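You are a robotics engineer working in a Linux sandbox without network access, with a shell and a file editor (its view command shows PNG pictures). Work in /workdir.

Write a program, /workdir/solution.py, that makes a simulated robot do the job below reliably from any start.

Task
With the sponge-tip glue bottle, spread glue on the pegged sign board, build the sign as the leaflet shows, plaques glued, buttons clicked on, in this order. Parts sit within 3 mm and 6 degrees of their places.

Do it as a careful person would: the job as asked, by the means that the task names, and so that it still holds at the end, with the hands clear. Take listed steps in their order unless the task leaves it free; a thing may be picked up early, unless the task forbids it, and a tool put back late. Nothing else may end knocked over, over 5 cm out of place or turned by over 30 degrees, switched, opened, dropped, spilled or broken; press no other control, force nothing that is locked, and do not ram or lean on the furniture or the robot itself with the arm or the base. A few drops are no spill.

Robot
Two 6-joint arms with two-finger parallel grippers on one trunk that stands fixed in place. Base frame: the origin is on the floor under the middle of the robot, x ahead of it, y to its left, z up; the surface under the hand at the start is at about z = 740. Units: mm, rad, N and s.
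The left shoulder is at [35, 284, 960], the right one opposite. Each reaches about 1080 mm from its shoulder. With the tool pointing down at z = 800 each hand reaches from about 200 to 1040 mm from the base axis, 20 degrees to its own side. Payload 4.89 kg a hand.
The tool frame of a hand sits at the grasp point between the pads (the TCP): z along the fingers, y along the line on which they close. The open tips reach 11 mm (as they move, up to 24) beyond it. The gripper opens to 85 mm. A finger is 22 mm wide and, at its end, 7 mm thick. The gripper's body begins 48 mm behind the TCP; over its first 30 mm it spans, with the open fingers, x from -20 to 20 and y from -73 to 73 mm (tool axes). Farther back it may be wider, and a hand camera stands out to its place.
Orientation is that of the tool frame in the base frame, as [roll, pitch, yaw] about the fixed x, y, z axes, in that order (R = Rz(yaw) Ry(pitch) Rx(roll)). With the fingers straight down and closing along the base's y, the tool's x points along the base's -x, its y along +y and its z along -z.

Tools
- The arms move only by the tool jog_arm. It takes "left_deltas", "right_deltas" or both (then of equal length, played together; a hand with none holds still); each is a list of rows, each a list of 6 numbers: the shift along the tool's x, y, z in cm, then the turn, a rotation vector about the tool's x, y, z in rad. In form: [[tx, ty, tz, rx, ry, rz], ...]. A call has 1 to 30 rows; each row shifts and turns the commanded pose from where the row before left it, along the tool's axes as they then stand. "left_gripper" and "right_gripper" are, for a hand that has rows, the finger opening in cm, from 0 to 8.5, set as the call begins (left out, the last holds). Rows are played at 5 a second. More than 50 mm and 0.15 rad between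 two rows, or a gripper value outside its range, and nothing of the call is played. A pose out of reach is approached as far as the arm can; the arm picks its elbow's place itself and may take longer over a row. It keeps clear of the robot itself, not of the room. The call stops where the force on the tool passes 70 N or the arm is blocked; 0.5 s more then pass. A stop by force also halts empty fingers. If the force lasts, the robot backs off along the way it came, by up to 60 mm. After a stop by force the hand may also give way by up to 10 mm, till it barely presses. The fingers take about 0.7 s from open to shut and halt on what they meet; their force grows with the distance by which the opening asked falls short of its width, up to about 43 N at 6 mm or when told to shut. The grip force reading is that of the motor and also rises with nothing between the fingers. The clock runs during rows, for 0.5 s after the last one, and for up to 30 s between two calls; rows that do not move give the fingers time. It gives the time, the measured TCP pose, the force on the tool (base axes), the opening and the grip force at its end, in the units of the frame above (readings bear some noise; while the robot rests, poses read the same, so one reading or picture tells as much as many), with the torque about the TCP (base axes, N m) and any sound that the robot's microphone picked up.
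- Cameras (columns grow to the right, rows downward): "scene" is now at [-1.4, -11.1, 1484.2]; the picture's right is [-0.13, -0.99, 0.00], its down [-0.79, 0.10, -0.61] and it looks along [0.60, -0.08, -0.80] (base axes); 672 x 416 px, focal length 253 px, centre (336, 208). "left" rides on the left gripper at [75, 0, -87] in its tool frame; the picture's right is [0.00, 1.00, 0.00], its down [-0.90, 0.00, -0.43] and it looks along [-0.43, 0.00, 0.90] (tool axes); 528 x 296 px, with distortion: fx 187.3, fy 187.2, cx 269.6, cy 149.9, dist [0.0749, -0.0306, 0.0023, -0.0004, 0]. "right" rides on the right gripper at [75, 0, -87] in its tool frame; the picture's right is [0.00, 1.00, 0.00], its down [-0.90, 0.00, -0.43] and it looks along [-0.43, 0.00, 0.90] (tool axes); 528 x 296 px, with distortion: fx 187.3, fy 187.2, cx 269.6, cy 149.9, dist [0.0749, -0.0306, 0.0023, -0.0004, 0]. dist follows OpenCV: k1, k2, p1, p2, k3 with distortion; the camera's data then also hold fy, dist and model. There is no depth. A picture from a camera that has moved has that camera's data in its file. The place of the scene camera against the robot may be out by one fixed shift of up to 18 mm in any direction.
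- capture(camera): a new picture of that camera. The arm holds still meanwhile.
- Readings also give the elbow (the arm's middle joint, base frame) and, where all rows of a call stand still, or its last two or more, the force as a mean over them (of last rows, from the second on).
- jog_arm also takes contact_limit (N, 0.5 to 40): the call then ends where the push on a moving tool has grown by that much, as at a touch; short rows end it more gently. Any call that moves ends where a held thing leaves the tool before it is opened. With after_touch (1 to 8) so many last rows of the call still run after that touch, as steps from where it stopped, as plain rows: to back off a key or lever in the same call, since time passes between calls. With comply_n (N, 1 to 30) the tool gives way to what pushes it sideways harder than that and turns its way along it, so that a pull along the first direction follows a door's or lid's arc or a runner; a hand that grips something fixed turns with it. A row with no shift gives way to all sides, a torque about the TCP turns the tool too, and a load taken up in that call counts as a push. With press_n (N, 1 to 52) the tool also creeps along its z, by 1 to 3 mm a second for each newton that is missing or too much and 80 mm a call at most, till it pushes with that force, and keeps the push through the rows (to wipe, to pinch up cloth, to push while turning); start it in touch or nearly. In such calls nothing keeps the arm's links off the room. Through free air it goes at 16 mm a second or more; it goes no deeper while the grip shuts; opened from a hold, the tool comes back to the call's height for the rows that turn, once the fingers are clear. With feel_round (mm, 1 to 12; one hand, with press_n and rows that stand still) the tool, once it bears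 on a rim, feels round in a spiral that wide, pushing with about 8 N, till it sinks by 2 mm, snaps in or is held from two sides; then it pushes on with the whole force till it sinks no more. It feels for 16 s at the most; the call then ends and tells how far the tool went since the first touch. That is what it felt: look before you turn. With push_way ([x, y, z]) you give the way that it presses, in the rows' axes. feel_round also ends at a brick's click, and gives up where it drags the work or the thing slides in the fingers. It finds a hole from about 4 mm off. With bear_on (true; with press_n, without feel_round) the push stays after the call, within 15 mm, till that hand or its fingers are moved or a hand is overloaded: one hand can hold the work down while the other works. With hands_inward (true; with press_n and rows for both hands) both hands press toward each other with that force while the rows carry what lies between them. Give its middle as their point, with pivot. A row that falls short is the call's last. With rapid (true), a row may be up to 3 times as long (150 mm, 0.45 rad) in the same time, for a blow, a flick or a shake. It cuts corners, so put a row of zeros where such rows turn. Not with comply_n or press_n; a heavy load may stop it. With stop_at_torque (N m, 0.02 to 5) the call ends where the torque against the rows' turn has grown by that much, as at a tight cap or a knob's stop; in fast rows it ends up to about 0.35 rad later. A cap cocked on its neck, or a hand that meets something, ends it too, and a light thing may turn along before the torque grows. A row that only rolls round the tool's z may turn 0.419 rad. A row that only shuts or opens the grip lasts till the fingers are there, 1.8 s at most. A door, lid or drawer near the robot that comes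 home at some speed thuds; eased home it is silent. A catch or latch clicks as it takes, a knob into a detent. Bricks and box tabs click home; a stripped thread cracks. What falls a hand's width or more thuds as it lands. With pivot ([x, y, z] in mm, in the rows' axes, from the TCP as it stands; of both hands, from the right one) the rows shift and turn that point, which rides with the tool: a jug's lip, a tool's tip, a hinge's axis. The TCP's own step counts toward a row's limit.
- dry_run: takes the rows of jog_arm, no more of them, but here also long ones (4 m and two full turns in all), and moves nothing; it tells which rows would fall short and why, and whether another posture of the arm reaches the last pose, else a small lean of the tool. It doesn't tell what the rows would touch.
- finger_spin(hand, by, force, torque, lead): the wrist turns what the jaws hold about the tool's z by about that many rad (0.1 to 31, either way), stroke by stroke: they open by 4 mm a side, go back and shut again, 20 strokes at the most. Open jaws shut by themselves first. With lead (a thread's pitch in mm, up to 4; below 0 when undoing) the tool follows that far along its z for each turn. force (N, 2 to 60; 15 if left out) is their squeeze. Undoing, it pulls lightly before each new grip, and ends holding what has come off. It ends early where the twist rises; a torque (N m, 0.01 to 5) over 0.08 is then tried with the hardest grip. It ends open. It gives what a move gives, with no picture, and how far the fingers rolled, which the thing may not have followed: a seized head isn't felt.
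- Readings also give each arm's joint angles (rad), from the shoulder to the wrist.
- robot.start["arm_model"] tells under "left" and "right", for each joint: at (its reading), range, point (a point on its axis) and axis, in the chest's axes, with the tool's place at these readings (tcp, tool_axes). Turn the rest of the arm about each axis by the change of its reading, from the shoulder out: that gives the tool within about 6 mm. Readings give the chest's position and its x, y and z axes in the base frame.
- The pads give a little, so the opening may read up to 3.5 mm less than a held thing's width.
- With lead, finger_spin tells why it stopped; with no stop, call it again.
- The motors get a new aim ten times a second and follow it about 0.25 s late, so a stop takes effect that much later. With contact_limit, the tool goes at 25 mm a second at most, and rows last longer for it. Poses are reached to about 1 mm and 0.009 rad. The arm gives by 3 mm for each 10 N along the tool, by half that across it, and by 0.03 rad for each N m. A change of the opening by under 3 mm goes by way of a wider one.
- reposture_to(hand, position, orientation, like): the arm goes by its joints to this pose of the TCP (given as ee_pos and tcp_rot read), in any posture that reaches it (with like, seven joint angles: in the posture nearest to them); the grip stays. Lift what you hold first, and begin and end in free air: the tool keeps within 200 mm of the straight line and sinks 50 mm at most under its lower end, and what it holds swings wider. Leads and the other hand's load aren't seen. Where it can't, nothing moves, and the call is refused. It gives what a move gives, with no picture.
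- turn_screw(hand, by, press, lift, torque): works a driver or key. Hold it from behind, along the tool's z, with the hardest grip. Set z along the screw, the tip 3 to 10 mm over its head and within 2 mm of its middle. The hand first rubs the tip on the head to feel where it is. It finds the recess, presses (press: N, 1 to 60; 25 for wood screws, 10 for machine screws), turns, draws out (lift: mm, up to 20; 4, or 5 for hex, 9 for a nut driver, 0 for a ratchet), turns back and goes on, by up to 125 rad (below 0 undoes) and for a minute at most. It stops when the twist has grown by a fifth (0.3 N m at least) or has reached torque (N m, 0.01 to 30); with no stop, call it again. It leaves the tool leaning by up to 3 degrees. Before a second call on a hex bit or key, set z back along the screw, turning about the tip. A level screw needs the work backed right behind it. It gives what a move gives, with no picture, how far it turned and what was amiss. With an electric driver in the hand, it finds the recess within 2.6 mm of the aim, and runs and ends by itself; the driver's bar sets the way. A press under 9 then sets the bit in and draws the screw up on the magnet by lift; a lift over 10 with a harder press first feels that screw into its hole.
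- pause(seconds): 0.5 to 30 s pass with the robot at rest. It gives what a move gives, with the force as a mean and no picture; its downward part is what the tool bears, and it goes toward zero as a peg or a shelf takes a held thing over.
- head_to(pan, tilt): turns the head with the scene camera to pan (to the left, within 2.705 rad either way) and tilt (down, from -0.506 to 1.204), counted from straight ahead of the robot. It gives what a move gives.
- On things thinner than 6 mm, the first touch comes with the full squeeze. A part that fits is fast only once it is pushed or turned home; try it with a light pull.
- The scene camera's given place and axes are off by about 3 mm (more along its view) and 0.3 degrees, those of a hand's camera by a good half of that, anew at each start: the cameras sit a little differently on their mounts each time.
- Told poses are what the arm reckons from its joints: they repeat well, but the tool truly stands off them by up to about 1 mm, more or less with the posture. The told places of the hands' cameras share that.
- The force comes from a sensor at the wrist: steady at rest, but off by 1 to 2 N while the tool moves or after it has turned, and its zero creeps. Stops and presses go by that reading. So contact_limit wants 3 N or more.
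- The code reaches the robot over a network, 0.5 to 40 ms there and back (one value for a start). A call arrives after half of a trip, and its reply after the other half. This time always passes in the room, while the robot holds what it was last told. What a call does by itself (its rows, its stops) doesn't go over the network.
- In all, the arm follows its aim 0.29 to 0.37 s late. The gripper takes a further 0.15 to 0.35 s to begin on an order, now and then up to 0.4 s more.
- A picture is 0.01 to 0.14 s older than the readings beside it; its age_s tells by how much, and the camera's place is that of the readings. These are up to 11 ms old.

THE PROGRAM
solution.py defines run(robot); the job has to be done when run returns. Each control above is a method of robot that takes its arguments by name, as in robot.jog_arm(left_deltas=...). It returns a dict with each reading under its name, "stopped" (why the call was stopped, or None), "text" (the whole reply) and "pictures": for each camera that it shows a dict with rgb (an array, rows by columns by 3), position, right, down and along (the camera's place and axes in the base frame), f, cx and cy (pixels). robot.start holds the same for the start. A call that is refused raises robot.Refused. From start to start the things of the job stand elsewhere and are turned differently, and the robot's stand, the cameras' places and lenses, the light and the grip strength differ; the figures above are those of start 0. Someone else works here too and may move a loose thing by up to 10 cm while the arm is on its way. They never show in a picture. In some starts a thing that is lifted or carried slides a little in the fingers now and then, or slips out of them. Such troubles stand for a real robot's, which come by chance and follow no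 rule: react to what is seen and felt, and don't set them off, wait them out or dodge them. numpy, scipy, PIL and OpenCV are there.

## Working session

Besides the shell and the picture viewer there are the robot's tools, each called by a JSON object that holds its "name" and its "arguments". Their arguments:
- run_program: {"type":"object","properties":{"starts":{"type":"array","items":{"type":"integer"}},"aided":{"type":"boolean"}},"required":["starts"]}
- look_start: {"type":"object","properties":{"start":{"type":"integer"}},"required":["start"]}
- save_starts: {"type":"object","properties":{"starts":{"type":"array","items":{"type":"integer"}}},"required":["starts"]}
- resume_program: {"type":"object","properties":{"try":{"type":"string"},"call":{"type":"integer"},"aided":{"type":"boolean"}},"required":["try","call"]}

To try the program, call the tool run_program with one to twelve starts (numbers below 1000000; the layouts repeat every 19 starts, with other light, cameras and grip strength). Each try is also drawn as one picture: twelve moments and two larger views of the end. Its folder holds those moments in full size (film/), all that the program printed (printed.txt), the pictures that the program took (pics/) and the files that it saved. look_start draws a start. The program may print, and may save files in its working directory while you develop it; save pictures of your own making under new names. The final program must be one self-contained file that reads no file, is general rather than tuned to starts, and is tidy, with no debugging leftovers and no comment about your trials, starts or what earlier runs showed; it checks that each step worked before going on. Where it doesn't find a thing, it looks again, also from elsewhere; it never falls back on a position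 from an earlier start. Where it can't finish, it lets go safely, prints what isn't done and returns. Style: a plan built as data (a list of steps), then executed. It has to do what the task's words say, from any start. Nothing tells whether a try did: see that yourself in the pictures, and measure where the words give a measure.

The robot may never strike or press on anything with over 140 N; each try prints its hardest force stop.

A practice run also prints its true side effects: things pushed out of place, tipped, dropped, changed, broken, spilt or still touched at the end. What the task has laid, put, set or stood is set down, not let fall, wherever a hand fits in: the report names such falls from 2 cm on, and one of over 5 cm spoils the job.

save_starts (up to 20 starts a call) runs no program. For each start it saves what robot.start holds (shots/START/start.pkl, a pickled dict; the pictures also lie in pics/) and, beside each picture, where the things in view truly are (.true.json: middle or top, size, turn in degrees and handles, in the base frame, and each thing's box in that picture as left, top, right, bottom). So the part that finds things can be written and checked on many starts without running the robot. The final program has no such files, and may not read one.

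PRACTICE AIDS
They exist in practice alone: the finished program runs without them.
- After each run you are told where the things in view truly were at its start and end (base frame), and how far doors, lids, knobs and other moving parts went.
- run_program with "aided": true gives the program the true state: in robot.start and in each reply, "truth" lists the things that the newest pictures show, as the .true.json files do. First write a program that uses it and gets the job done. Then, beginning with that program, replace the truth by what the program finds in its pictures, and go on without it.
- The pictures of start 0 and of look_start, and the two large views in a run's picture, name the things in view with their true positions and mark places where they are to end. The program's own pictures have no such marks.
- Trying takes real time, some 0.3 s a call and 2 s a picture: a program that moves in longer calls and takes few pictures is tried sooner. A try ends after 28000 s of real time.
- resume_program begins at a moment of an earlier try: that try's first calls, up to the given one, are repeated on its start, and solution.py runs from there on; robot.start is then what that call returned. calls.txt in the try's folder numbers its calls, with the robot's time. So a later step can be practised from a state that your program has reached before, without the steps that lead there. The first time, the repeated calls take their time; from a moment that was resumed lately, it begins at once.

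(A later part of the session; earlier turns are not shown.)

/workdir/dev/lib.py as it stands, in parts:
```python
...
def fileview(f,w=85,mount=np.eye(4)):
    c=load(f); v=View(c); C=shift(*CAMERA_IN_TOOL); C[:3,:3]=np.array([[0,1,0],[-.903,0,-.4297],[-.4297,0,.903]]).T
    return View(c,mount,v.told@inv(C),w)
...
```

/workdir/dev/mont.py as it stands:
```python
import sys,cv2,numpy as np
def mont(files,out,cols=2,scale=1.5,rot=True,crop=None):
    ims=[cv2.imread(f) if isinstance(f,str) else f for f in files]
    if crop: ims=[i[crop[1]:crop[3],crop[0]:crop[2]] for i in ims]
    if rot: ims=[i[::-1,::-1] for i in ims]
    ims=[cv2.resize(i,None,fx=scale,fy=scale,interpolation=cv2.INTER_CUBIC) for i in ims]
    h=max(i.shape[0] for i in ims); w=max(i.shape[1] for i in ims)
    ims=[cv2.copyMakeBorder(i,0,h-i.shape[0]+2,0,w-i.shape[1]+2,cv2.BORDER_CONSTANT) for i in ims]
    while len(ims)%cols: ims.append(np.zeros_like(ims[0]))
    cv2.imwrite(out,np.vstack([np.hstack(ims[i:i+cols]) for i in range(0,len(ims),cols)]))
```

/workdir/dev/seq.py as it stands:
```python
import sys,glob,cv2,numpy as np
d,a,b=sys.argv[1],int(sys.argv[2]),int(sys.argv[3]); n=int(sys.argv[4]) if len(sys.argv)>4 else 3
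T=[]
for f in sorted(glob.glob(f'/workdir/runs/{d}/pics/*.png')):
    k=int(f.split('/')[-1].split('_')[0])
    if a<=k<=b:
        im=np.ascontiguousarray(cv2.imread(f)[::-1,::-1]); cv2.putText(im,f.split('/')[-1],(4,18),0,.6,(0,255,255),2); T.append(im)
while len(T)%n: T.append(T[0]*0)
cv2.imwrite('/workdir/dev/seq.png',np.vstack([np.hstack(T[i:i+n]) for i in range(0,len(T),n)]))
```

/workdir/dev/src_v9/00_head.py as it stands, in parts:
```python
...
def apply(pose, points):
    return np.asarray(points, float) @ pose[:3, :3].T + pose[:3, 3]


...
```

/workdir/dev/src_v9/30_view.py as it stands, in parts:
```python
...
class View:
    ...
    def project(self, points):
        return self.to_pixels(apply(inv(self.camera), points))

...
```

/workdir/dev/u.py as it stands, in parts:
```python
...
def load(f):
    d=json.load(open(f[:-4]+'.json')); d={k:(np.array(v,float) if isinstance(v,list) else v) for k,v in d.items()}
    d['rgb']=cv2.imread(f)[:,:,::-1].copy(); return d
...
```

View /workdir/dev/sb215.png

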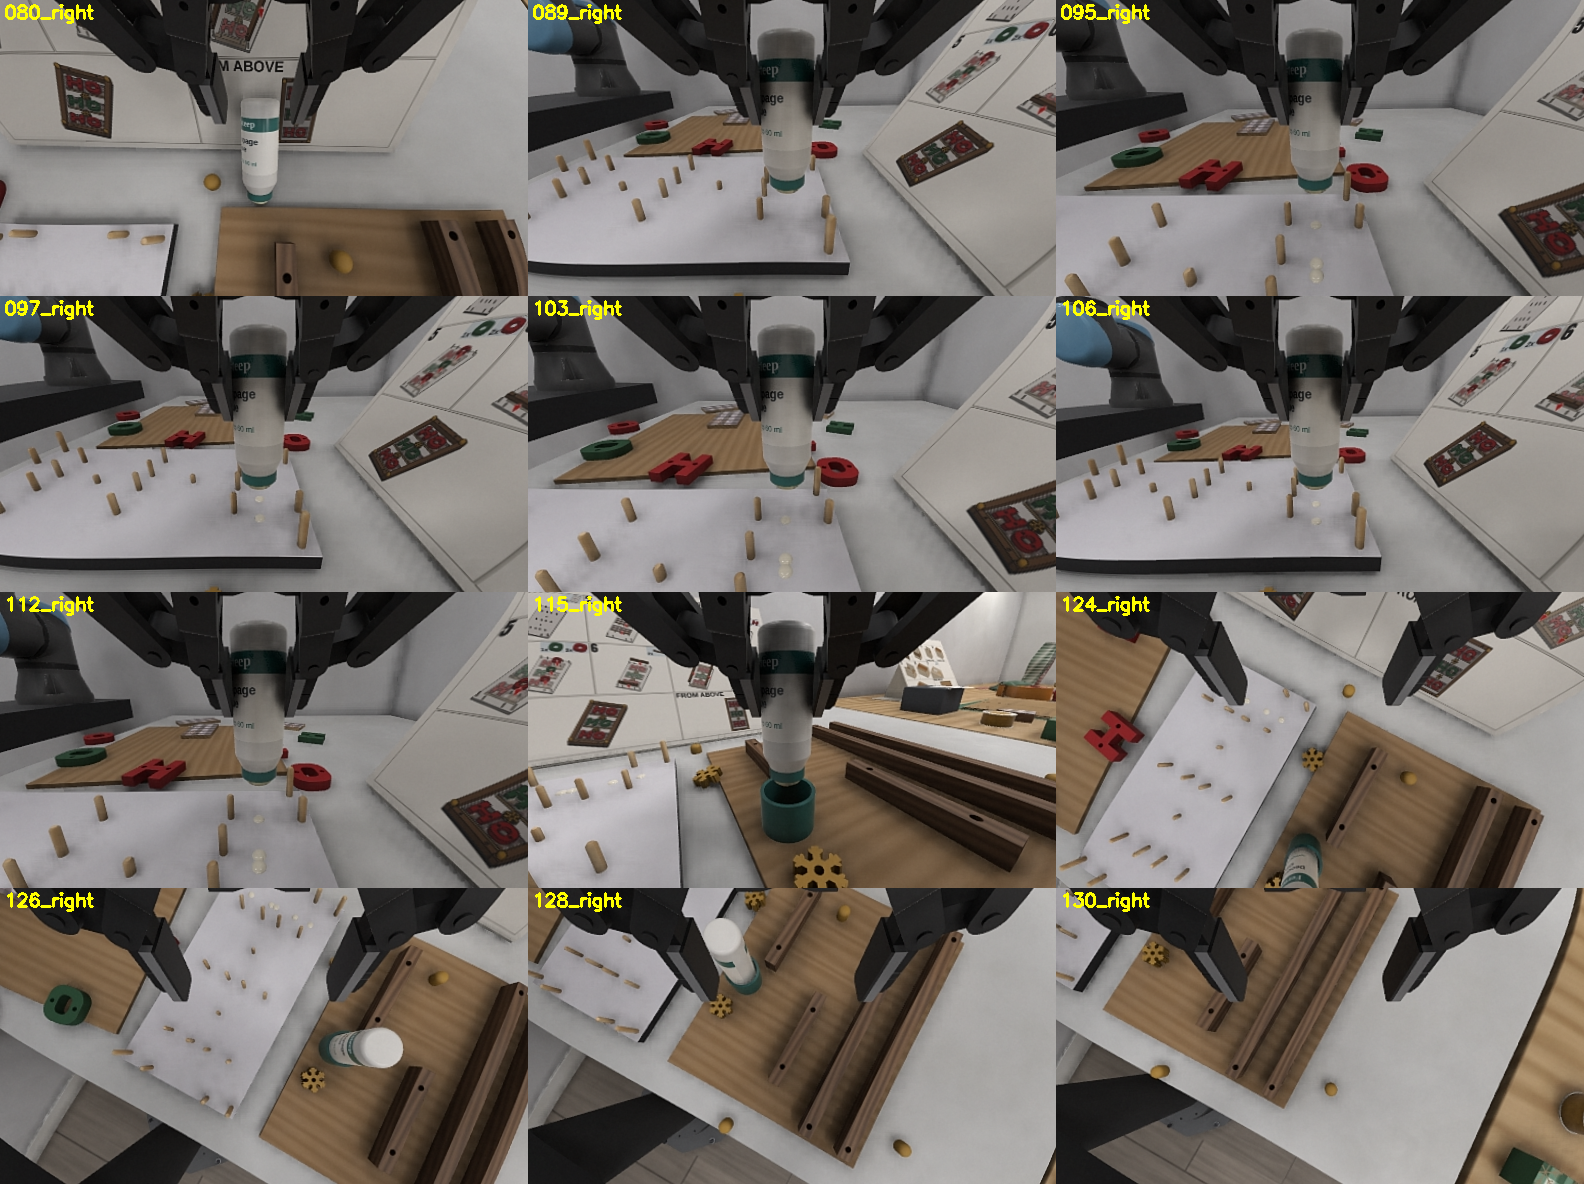

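View /workdir/dev/sb218.png

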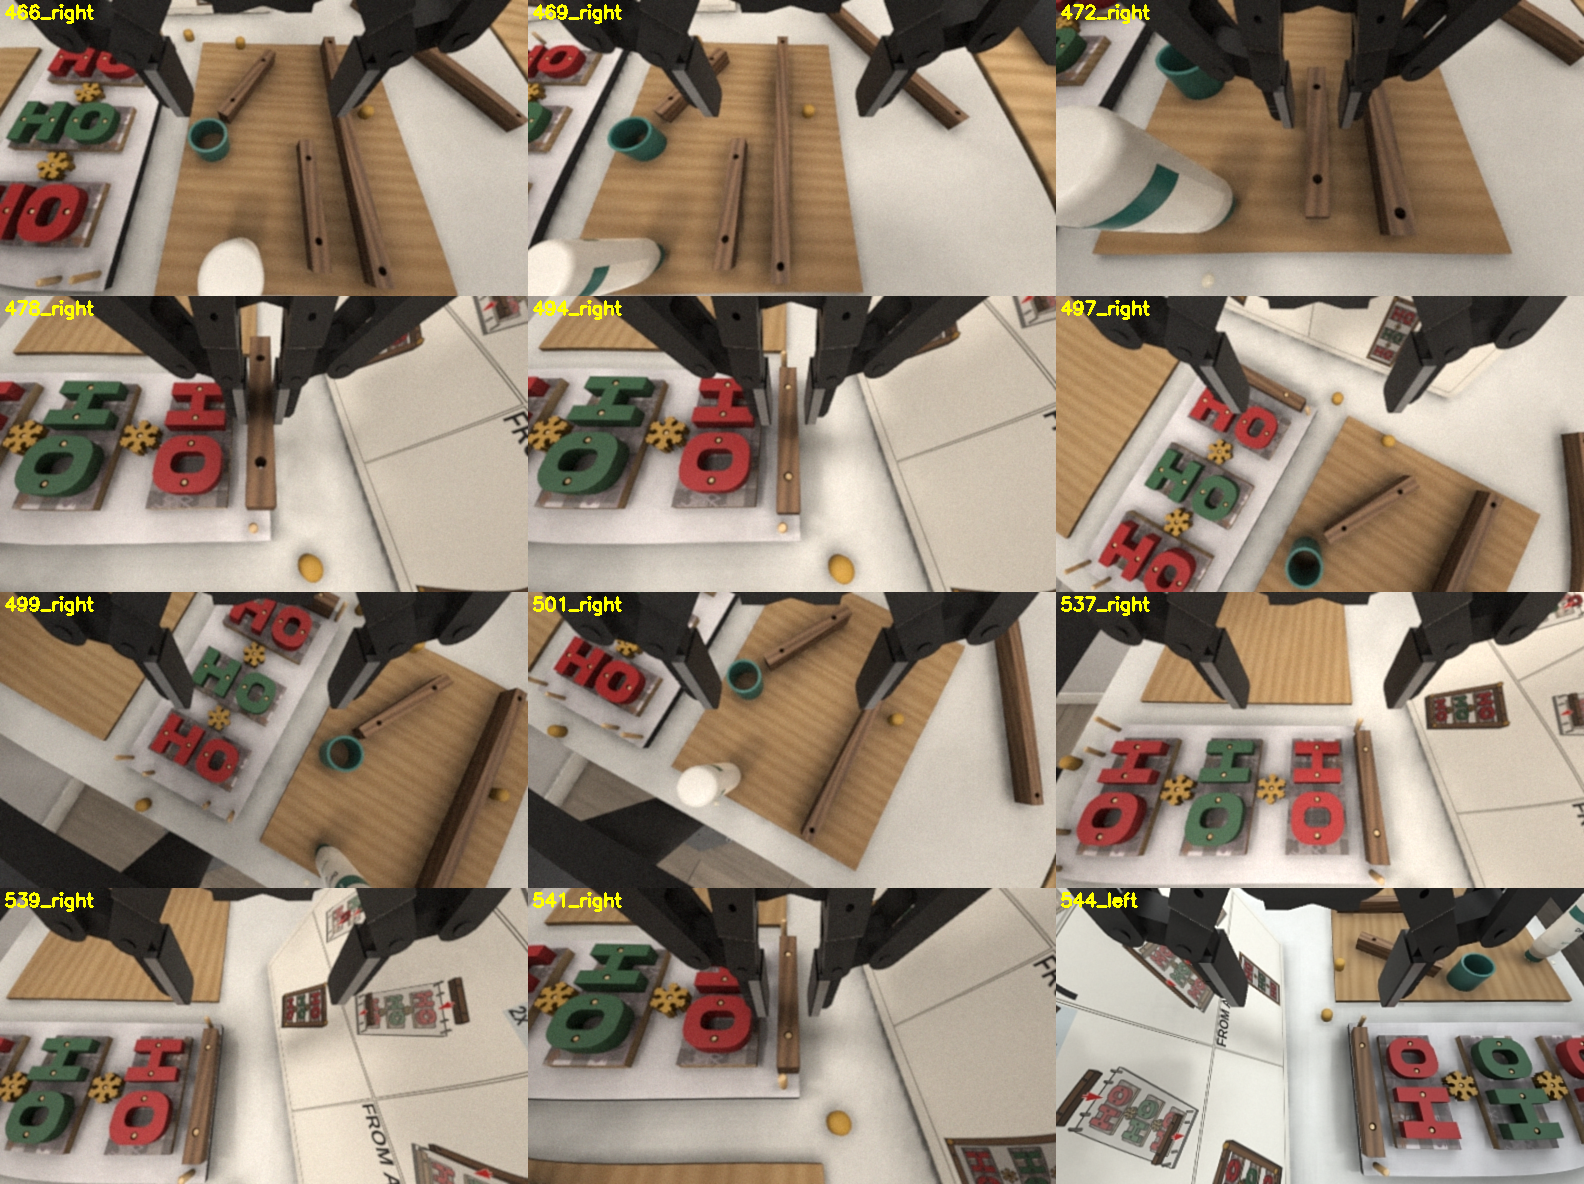

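View /workdir/dev/sb227.png

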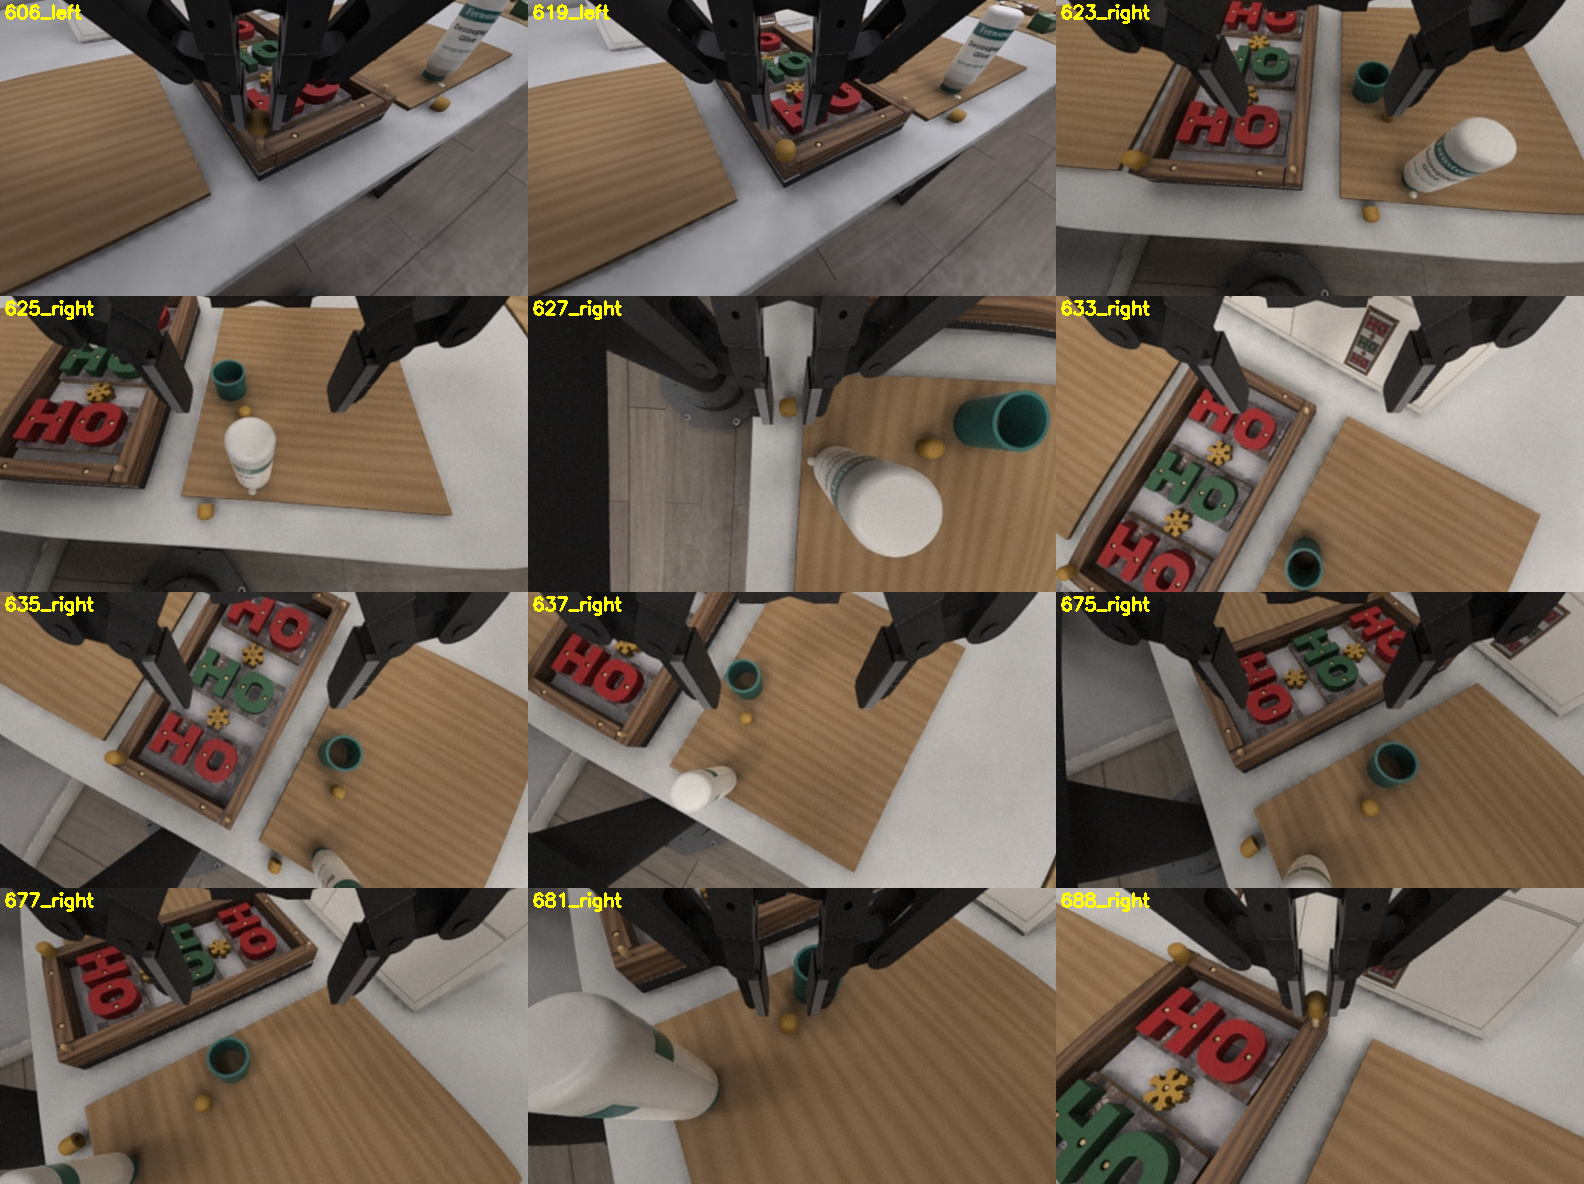

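```bash
cd /workdir && ./py dev/seq.py 031_start218 541 600 && cp dev/seq.png dev/seqa.png && cat > /tmp/m3.py <<'E'
import sys; sys.path.insert(0,'/workdir/dev')
from lib import *
d='/workdir/runs/031_start227'
F=[f for f in sorted(glob.glob(d+'/pics/*.png')) if 'scene' not in f]
v=fileview(d+'/pics/627_right.png'); print(v.told[:3,3])
# ray through the button
c=load(d+'/pics/627_right.png')
best=min(((norm(v.project(np.array([[x,y,748.]]))[0]-(527-(788-528),295-(408-296))),x,y) for x in range(250,400,2) for y in range(-300,-100,2)))
print(best); P=np.array([[best[1],best[2],748.]])
T=[]
for f in F:
    v=fileview(f); q=apply(inv(v.camera),P)[0]
    if q[2]<30: continue
    p=v.project(P)[0]
    if 15<p[0]<513 and 15<p[1]<200 and norm(q)<300:
        t=cv2.resize(cv2.getRectSubPix(cv2.imread(f),(40,40),tuple(map(float,p)))[::-1,::-1],None,fx=4,fy=4,interpolation=cv2.INTER_CUBIC)
        cv2.putText(t,f.split('/')[-1][:5],(2,12),0,.45,(0,255,255),1); T.append(t)
mont(T,'/workdir/dev/btn.png',9,1,False)
E
./py /tmp/m3.py
```

```text
[ 313.4 -207.3  909.4]
(np.float64(0.1481138774834789), 318, -190)
```

View /workdir/dev/seqa.png

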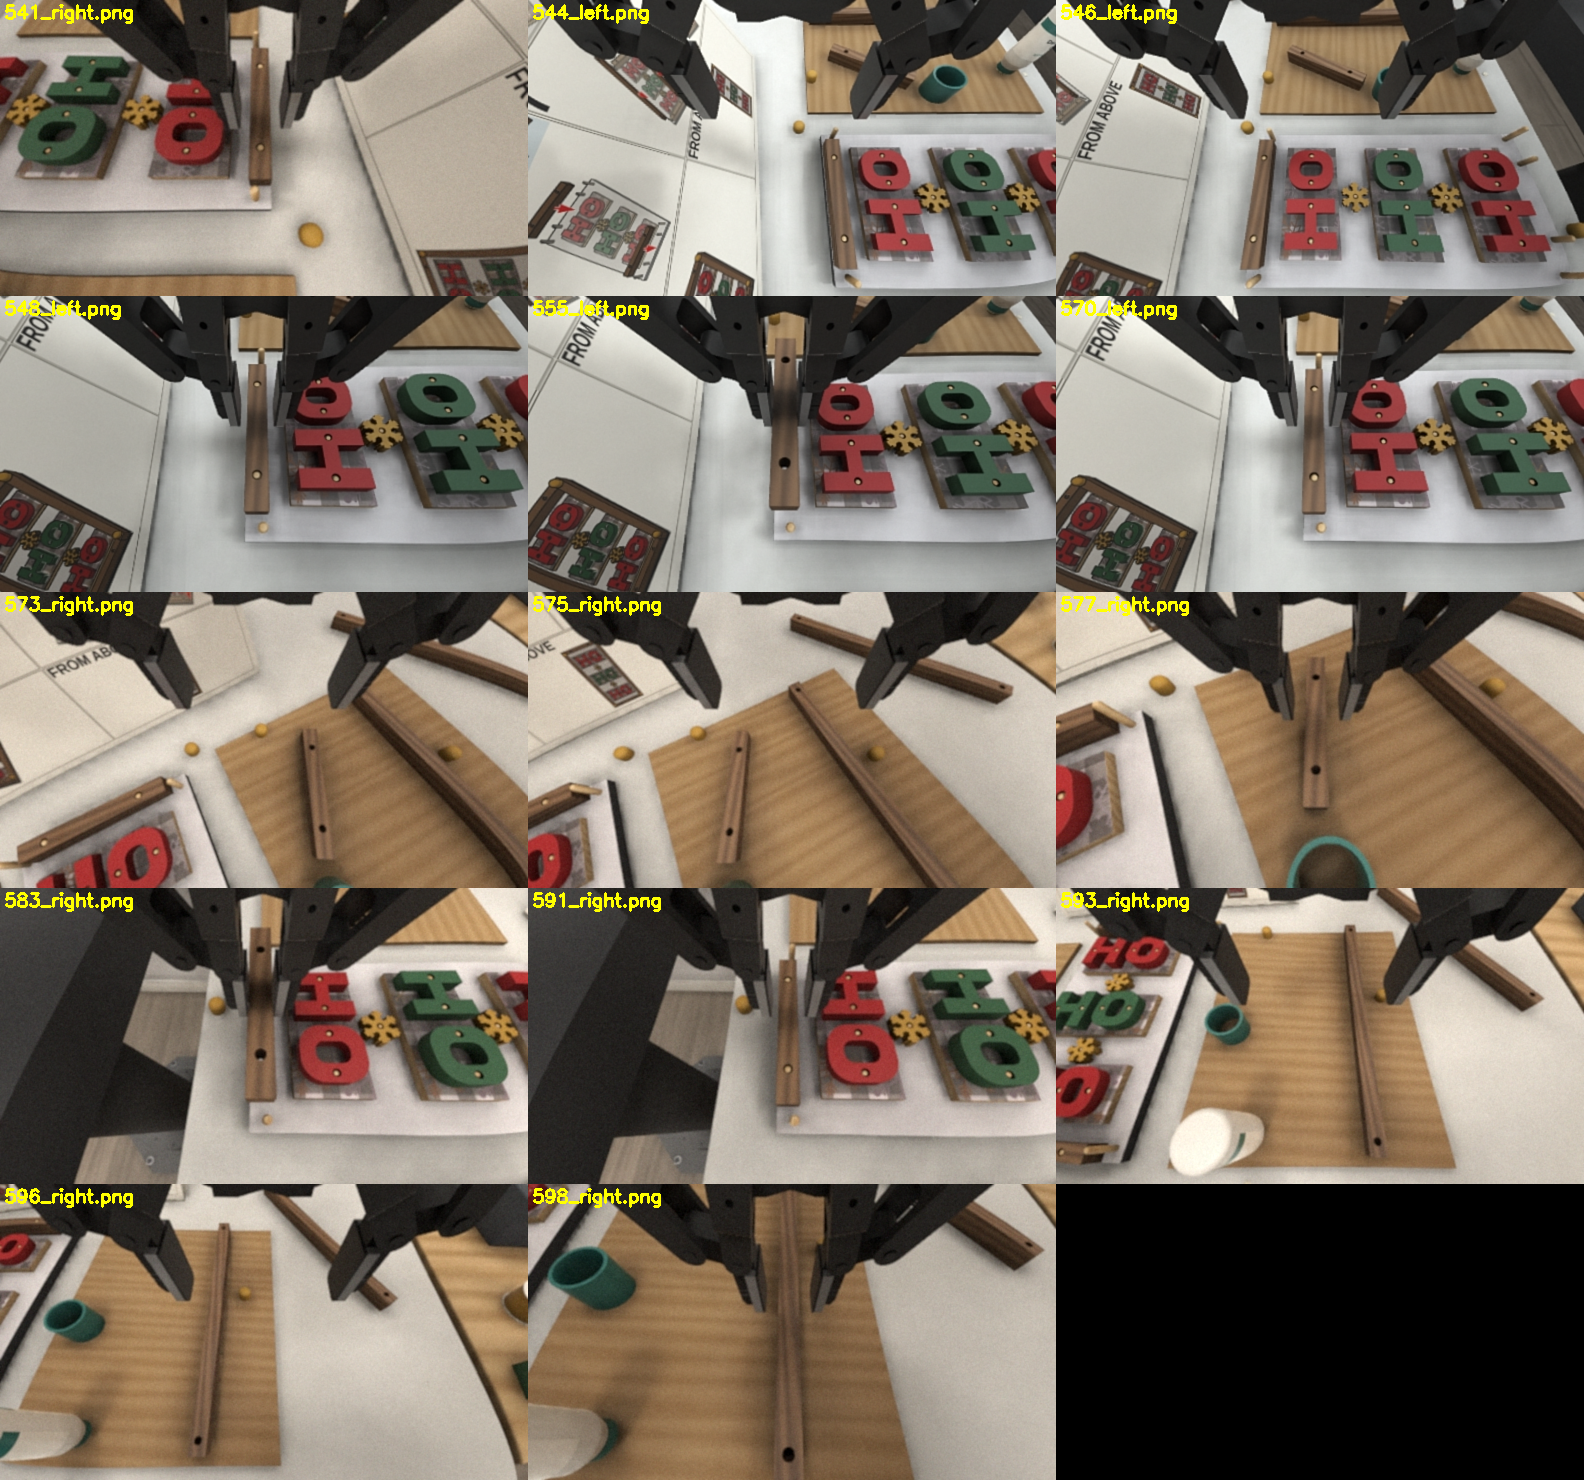

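View /workdir/dev/btn.png

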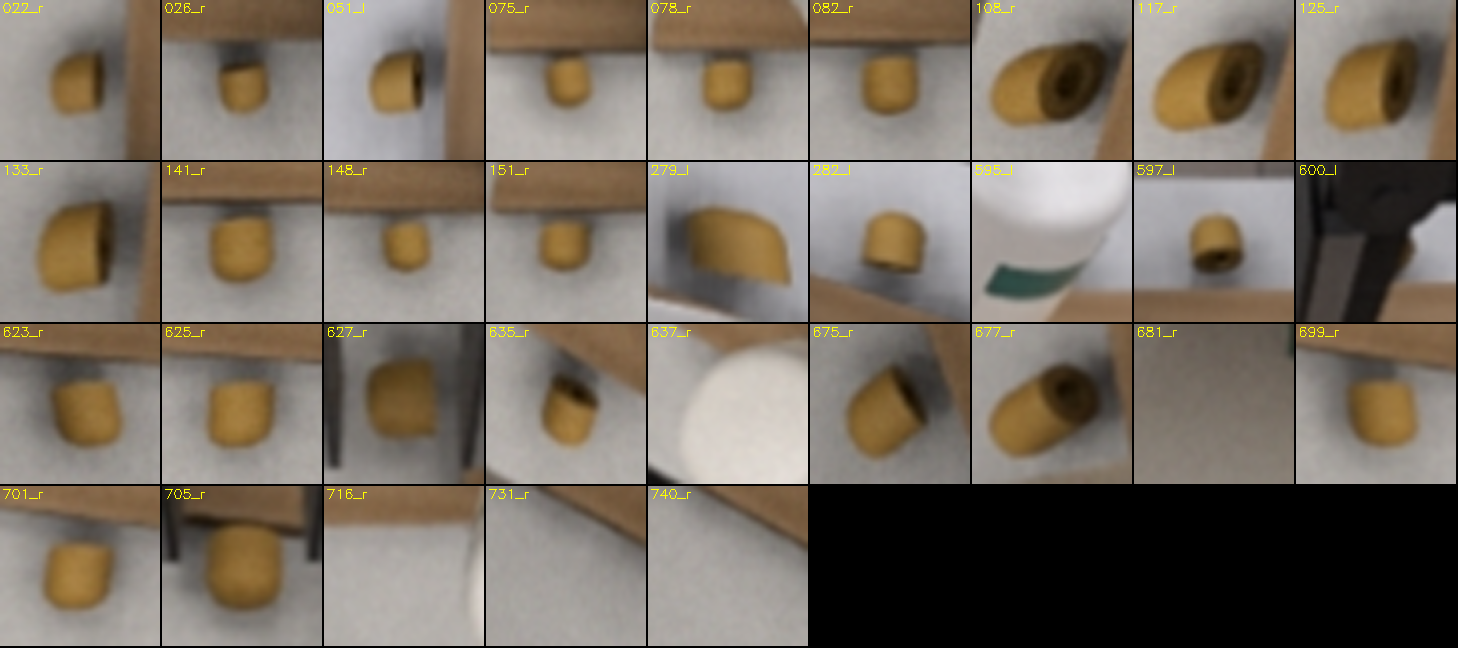

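```bash
cd /workdir && cat src/50_search.py | sed -n 1,130p | cut -c1-140; sed -n 95,218p src/30_view.py | cut -c1-140; ls runs/031_start218/pics/*.png | head -30 | xargs -n1 basename | tr '\n' ' '; awk '$1>=440 && $1<=475' runs/031_start218/calls.txt | tr '\n' ';'
```

```text
# ---------------------------------------------------------------------------------------------
# Finding things
# ---------------------------------------------------------------------------------------------

SURE = 0.55     # the belief in a fit from which no better one is sought


def relief(points, floor=TABLE_Z):
    """A map of the points' heights, to be indexed with cells."""
    heights = np.full((450, 450), floor, np.float32)
    np.maximum.at(heights, cells(points), points[:, 2])
    return heights


def cells(points):
    indices = np.clip((points[..., :2] + (0, 900)) // 4, 0, 449).astype(int)
    return indices[..., 0], indices[..., 1]


class Chart:
    """The views merged into maps of the table as seen from straight above."""
    CELL = 2.0
    BORDER = 90     # cells

    def __init__(self, views, low, high):
        self.views = views
        self.grid = np.stack(np.meshgrid(*(np.arange(a, b, self.CELL, dtype=np.float32)
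                                           for a, b in zip(low, high)), indexing="ij"), -1)
        self.blank([])

    def blank(self, things):
        """Leaves these things, and no others, out of the maps."""
        self.masks, self.layers = [view.clear.copy() for view in self.views], {}
        for thing, (view, mask) in itertools.product(things, zip(self.views, self.masks)):
            view.cover(thing.cloud(), mask)

    def layer(self, cue, z):
        """A colour cue as it looks if what shows it lies at that height."""
        if (cue, z) not in self.layers:
            size = self.grid.shape[1::-1]
            coarse = cv2.resize(self.grid, (size[0] // 3, size[1] // 3))
            points = np.dstack([coarse, np.full(coarse.shape[:2], z)])
            total, weights = np.float32(0), np.float32(0.003)
            power = 1 if cue == "label" else 6      # the label doesn't show from straight above
            for view, mask in zip(self.views, self.masks):
                nearness = (300 / norm(place_of(view.camera) - points, axis=2)) ** power
                pixels = cv2.resize(np.float32(view.project(points)), size)
                weight = sample(mask, pixels) * cv2.resize(np.float32(nearness), size)
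                total, weights = total + weight * sample(view.cue(cue), pixels), weights + weight
            self.layers[cue, z] = np.pad(total / weights, self.BORDER, "edge")
        return self.layers[cue, z]

    def seeds(self, kind, ground, count, taken=()):
        """The poses in which a kind of thing matches the maps best, for each way of lying.

        Poses that overlap one of the taken things, as that list then stands, don't count.
        """
        rows, columns = self.grid.shape[:2]
        points, cues, weights = zip(*(kind.probes or outline_probes(kind)))
        for _, attitudes in itertools.groupby(kind.attitudes, lambda pose: pose[2, 3]):
            attitudes = list(attitudes)
            scores = np.zeros((len(attitudes), rows, columns), np.float32)
            for score, attitude in zip(scores, attitudes):
                spots = np.rint(apply(attitude, points) / (self.CELL, self.CELL, 6)).astype(int)
                for (row, column, z), cue, weight in zip(spots, cues, weights):
                    layer = self.layer(cue, ground + 6 * z)
                    layer = layer[row + self.BORDER:, column + self.BORDER:]
                    score += np.float32(weight) * layer[:rows, :columns]
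            best = scores.max(0)
            peaks = np.argwhere((best >= cv2.dilate(best, np.ones((7, 7)))) & (best > 0.03))
            poses = (shift(*self.grid[row, column], ground)
                     @ attitudes[scores[:, row, column].argmax()]
                     for row, column in sorted(peaks, key=lambda peak: -best[tuple(peak)]))
            yield from itertools.islice(
                (pose for pose in poses if not any(map(Thing(kind, pose).overlaps, taken))), count)


def outline_probes(kind, most=80):
    """Pairs of points on both sides of the colour's borders, as many facing each way."""
    edges = kind.shape.seen_from(1e5 * UP)[0]
    edges = edges[edges["tinted"] & (edges["at"][:, 2] > 0)]
    outs = unit(edges["out"] * (1, 1, 0))
    shares = np.cumsum(edges["length"] / ((outs @ outs.T) ** 2 @ edges["length"]))
    chosen = np.searchsorted(shares, shares[-1] * (np.arange(most) + 0.5) / most)
    return [(edges["at"][i] + side * min(2.5, 0.7 * kind.detail) * outs[i], kind.cue, -side / most)
            for side in (1, -1) for i in chosen]


def showing(views, kind, pose, least=0.2):
    """The nearest views in which a good part of a thing would show."""
    def share(view):
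        return sample(view.clear, view.project(apply(pose, kind.cloud))[None]).mean()
    views = sorted(views, key=lambda view: norm(place_of(view.camera) - place_of(pose)))
    return [view for view in views if share(view) > least][:3]


def identify(views, kind, pose, behind=(), lean=0.06, lift=5.0, alone=False):
    """Fits a kind of thing from a rough pose, first by its colour and then by all its edges.

    Unless the pose is to be tried alone, the kind's lookalike poses are tried too.
    """
    views = showing(views, kind, pose)
    if not views:
        return Fit(pose, 0.0, 0.0)
    reach = kind.detail * views[0].focal[0] / norm(place_of(views[0].camera) - place_of(pose))
    reaches = np.maximum(reach * np.array([1, 0.8, 0.7, 0.5, 0.3]), 1.5)

    def refined(seed):
        twist = 0.2 if kind.folds or np.sin(tilt_of(seed)) > 0.3 else 1e-3
        spread = np.array([8, 8, lift, lean, lean, twist])
        stiff = spread / (1, 1, 2, 5, 5, 1)
        rough = fit(views, kind.shape, seed, stiff, reaches[:2], kind.cue, behind)
        rough = fit(views, kind.shape, seed, spread, reaches[2:], kind.cue, behind, rough.pose)
        fine = fit(views, kind.shape, seed, spread, (2, 1.5, 1.2), None, behind, rough.pose)
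        if kind.pale:
            by_edges = fit(views, kind.shape, seed, spread, (4, 3, 2, 1.5, 1.2), None, behind)
            fine = max(fine, by_edges, key=lambda found: found.score)
        best = fine.pose if fine.score > 0.55 * rough.score else rough.pose
        return Fit(best if kind.folds else levelled(best),
                   score=fine.score + kind.faint * rough.score ** 2,
                   seen=fine.seen, miss=fine.miss + rough.miss,
                   colour=min(rough.score + kind.pale * fine.score ** 2, 1))

    def worth(found):
        return found.belief - found.miss / 2 + hole_evidence(views, kind, found.pose) / 3

    best = refined(pose)
    for _ in range(3 if kind.lookalikes and not alone and best.belief > 0.2 else 0):
        last, best = best, max([best, *map(refined, kind.lookalikes(pose))], key=worth)
        if gap(best.pose, last.pose) < 4:
    def __init__(self, view, shape, pose, cue, behind=()):
        """With a cue, only the borders of that colour are used. behind lists (shape, pose) pairs
        of things that may hide some of the edges."""
        eye = apply(inv(pose), place_of(view.camera))
        edges, bounding = shape.seen_from(eye)
        edges = edges[bounding] if cue else edges
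        self.view, self.cue, self.full_length = view, cue, 1e-9
        if len(edges):
            pixels, _, scale, stretch = self.lay(edges, inv(view.camera) @ pose)
            keep = sample(view.clear, pixels[None])[0] > 0.99
            for other, where in behind:
                keep[keep] = ~other.hides(apply(inv(where) @ pose, edges["at"][keep]),
                                          apply(inv(where), place_of(view.camera)),
                                          np.arange(3.0, 110, 4))
            share = np.minimum(edges["length"] * stretch / 2.5, 1.5)
            self.full_length += share.sum()
            wall = edges["wall"] * scale * (edges["face2"] * unit(eye - edges["at"])).sum(1)
            trust = np.where((wall > 0.3) & (wall < 3) & (cue is None), 0.1, 1.0)
            edges, share, trust = edges[keep], share[keep], trust[keep]
        else:
            share = trust = np.zeros(0)
        self.edges, self.share, self.trust = edges, share, trust

    def lay(self, edges, in_camera):
        """Pixels, outward normals, pixels per mm, and pixels per mm along each edge."""
        rotation = in_camera[:3, :3].T
        points = apply(in_camera, edges["at"])
        pixels = self.view.to_pixels(points)
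        along = self.view.to_pixels(points + edges["along"] @ rotation) - pixels
        out = self.view.to_pixels(points + edges["out"] @ rotation) - pixels
        normals = unit(along[:, ::-1] * (1, -1))
        normals *= np.sign((normals * out).sum(1))[:, None]
        scale = self.view.focal[0] / np.maximum(points[:, 2], 1)
        return pixels, normals, scale, norm(along, axis=1)

    def match(self, in_camera, reach):
        """Seeks each edge within reach pixels along its normal."""
        pixels, self.normals, _, _ = self.lay(self.edges, in_camera)
        half = 2 if self.cue else 1
        count = int(np.ceil(2 * reach)) + 1
        steps = np.arange(-count - half, count + half + 1) * 0.5
        line = pixels[:, None] + steps[:, None] * self.normals[:, None]
        side = 0.7 * (self.normals[:, ::-1] * (1, -1))[:, None]
        image = self.view.cue(self.cue) if self.cue else self.view.image
        profile = sum(sample(image, line + s * side, cv2.INTER_CUBIC) for s in (-1, 1)) / 2
        step = profile[:, :-2 * half] - profile[:, 2 * half:]
        step, steps = step if self.cue else norm(step, axis=2), steps[half + 1:-half - 1]
        before, here, after = step[:, :-2], step[:, 1:-1], step[:, 2:]
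        peaks = np.where((here >= before) & (here > after), np.maximum(here, 0), 0)
        appeal = np.minimum(peaks, 0.8) if self.cue else np.sqrt(peaks)
        best = np.arange(len(pixels)), (appeal * np.exp(-0.7 * (steps / reach) ** 2)).argmax(1)
        bend = np.minimum(before[best] - 2 * here[best] + after[best], -1e-6)
        found = steps[best[1]] + np.clip(0.25 * (before[best] - after[best]) / bend, -0.3, 0.3)
        self.targets = pixels + found[:, None] * self.normals
        self.strength = ramp(peaks[best], *((0.08, 0.4) if self.cue else (0.03, 0.12)))
        self.weights = self.strength * self.share * self.trust

    def misses(self, in_camera):
        pixels = self.view.to_pixels(apply(in_camera, self.edges["at"]))
        return ((pixels - self.targets) * self.normals).sum(1)

    def agreement(self, in_camera):
        """The length of edge that the picture bears out, the weighted misses, and their weight."""
        misses = np.abs(self.misses(in_camera))
        close = ramp(misses, *((1.8, 0.8) if self.cue else (1.0, 0.4)))
        return np.array([(self.strength * self.share) @ close, self.weights @ np.minimum(misses, 1),
                         self.weights.sum()])


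def adjust(sightings, in_cameras, spread, reaches, start=None):
    """Robust least squares: finds the numbers for which in_cameras(numbers), the shape's pose in
    each camera, lays the edges on the pictures. spread is how far each number may be from zero."""
    spread = np.asarray(spread, float)
    numbers = np.zeros(len(spread)) if start is None else start

    def misses(at):
        return np.concatenate([s.misses(pose) for s, pose in zip(sightings, in_cameras(at))])

    for reach in reaches if sightings else ():
        for sighting, pose in zip(sightings, in_cameras(numbers)):
            sighting.match(pose, reach)
        weights = np.concatenate([s.weights for s in sightings]) / (0.3 + 0.25 * reach) ** 2
        miss = misses(numbers)
        slopes = np.array([misses(numbers + 1e-3 * row) - miss for row in np.diag(spread)]).T / 1e-3
        change = np.zeros(len(spread))
        for tolerance in reach * np.array([1.0, 0.5, 0.3, 0.25]):
            weighted = slopes.T * (weights / (1 + ((miss + slopes @ change) / tolerance) ** 2))
            change = -np.linalg.solve(weighted @ slopes + np.eye(len(spread)),
                                      weighted @ miss + numbers / spread)
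        numbers = numbers + change * spread
    return numbers


@dataclass
class Fit:
    pose: np.ndarray
    score: float    # the share of the edges in view that the pictures bear out
    seen: float     # how much of the shape the views show together, 1 for one whole view
    miss: float = 0.0       # in pixels, the mean over the edges that were matched
    colour: float = 1.0     # the share of the outline that borders the right colour

    @property
    def belief(self):
        return np.sqrt(self.score * self.colour) * min(1.0, self.seen / 0.4)


def fit(views, shape, pose, spread, reaches, cue=None, behind=(), start=None):
    """Fits a shape to the views, within spread (along and about the base axes) of a pose."""
    numbers = np.zeros(6) if start is None else offset(pose, start)
    sightings = [Sighting(view, shape, nudged(pose, numbers), cue, behind) for view in views]
    sightings = [s for s in sightings if len(s.edges) > 3]
    cameras = [inv(s.view.camera) for s in sightings]

    def in_cameras(at):
        moved = nudged(pose, at)
        return [camera @ moved for camera in cameras]

    numbers = adjust(sightings, in_cameras, spread, reaches, numbers)
    support, miss, weight = np.full(3, 1e-12) + sum(
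        s.agreement(in_camera) for s, in_camera in zip(sightings, in_cameras(numbers)))
    return Fit(nudged(pose, numbers), support / (sum(s.share.sum() for s in sightings) + 1e-9),
               sum(s.share.sum() / s.full_length for s in sightings), miss / weight)


000_left.png 000_right.png 000_scene.png 003_right.png 006_right.png 009_right.png 012_right.png 014_right.png 017_right.png 019_right.png 021_right.png 024_right.png 026_right.png 028_right.png 031_right.png 033_right.png 035_right.png 037_right.png 040_right.png 044_left.png 046_left.png 048_left.png 051_left.png 053_left.png 055_left.png 058_left.png 060_left.png 063_left.png 065_left.png 068_left.png 440 638.3 s jog_arm;441 639.3 s jog_arm;442 640.4 s jog_arm;443 641.5 s jog_arm;444 643.3 s jog_arm;445 645.4 s jog_arm;446 647.3 s jog_arm;447 649.0 s jog_arm;448 650.2 s jog_arm;449 650.3 s capture;450 652.3 s jog_arm;451 653.9 s jog_arm;452 654.0 s capture;453 655.5 s jog_arm;454 655.5 s capture;455 657.0 s jog_arm;456 657.1 s capture;457 658.6 s jog_arm;458 658.6 s capture;459 659.9 s jog_arm;460 660.0 s capture;461 661.5 s jog_arm;462 661.5 s capture;463 663.0 s jog_arm;464 663.0 s capture;465 664.3 s jog_arm;466 664.3 s capture;467 665.6 s jog_arm;468 665.6 s capture;469 668.2 s jog_arm;470 671.0 s jog_arm;471 671.0 s capture;472 672.5 s jog_arm;473 672.5 s capture;474 674.0 s jog_arm;475 674.1 s capture;
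```

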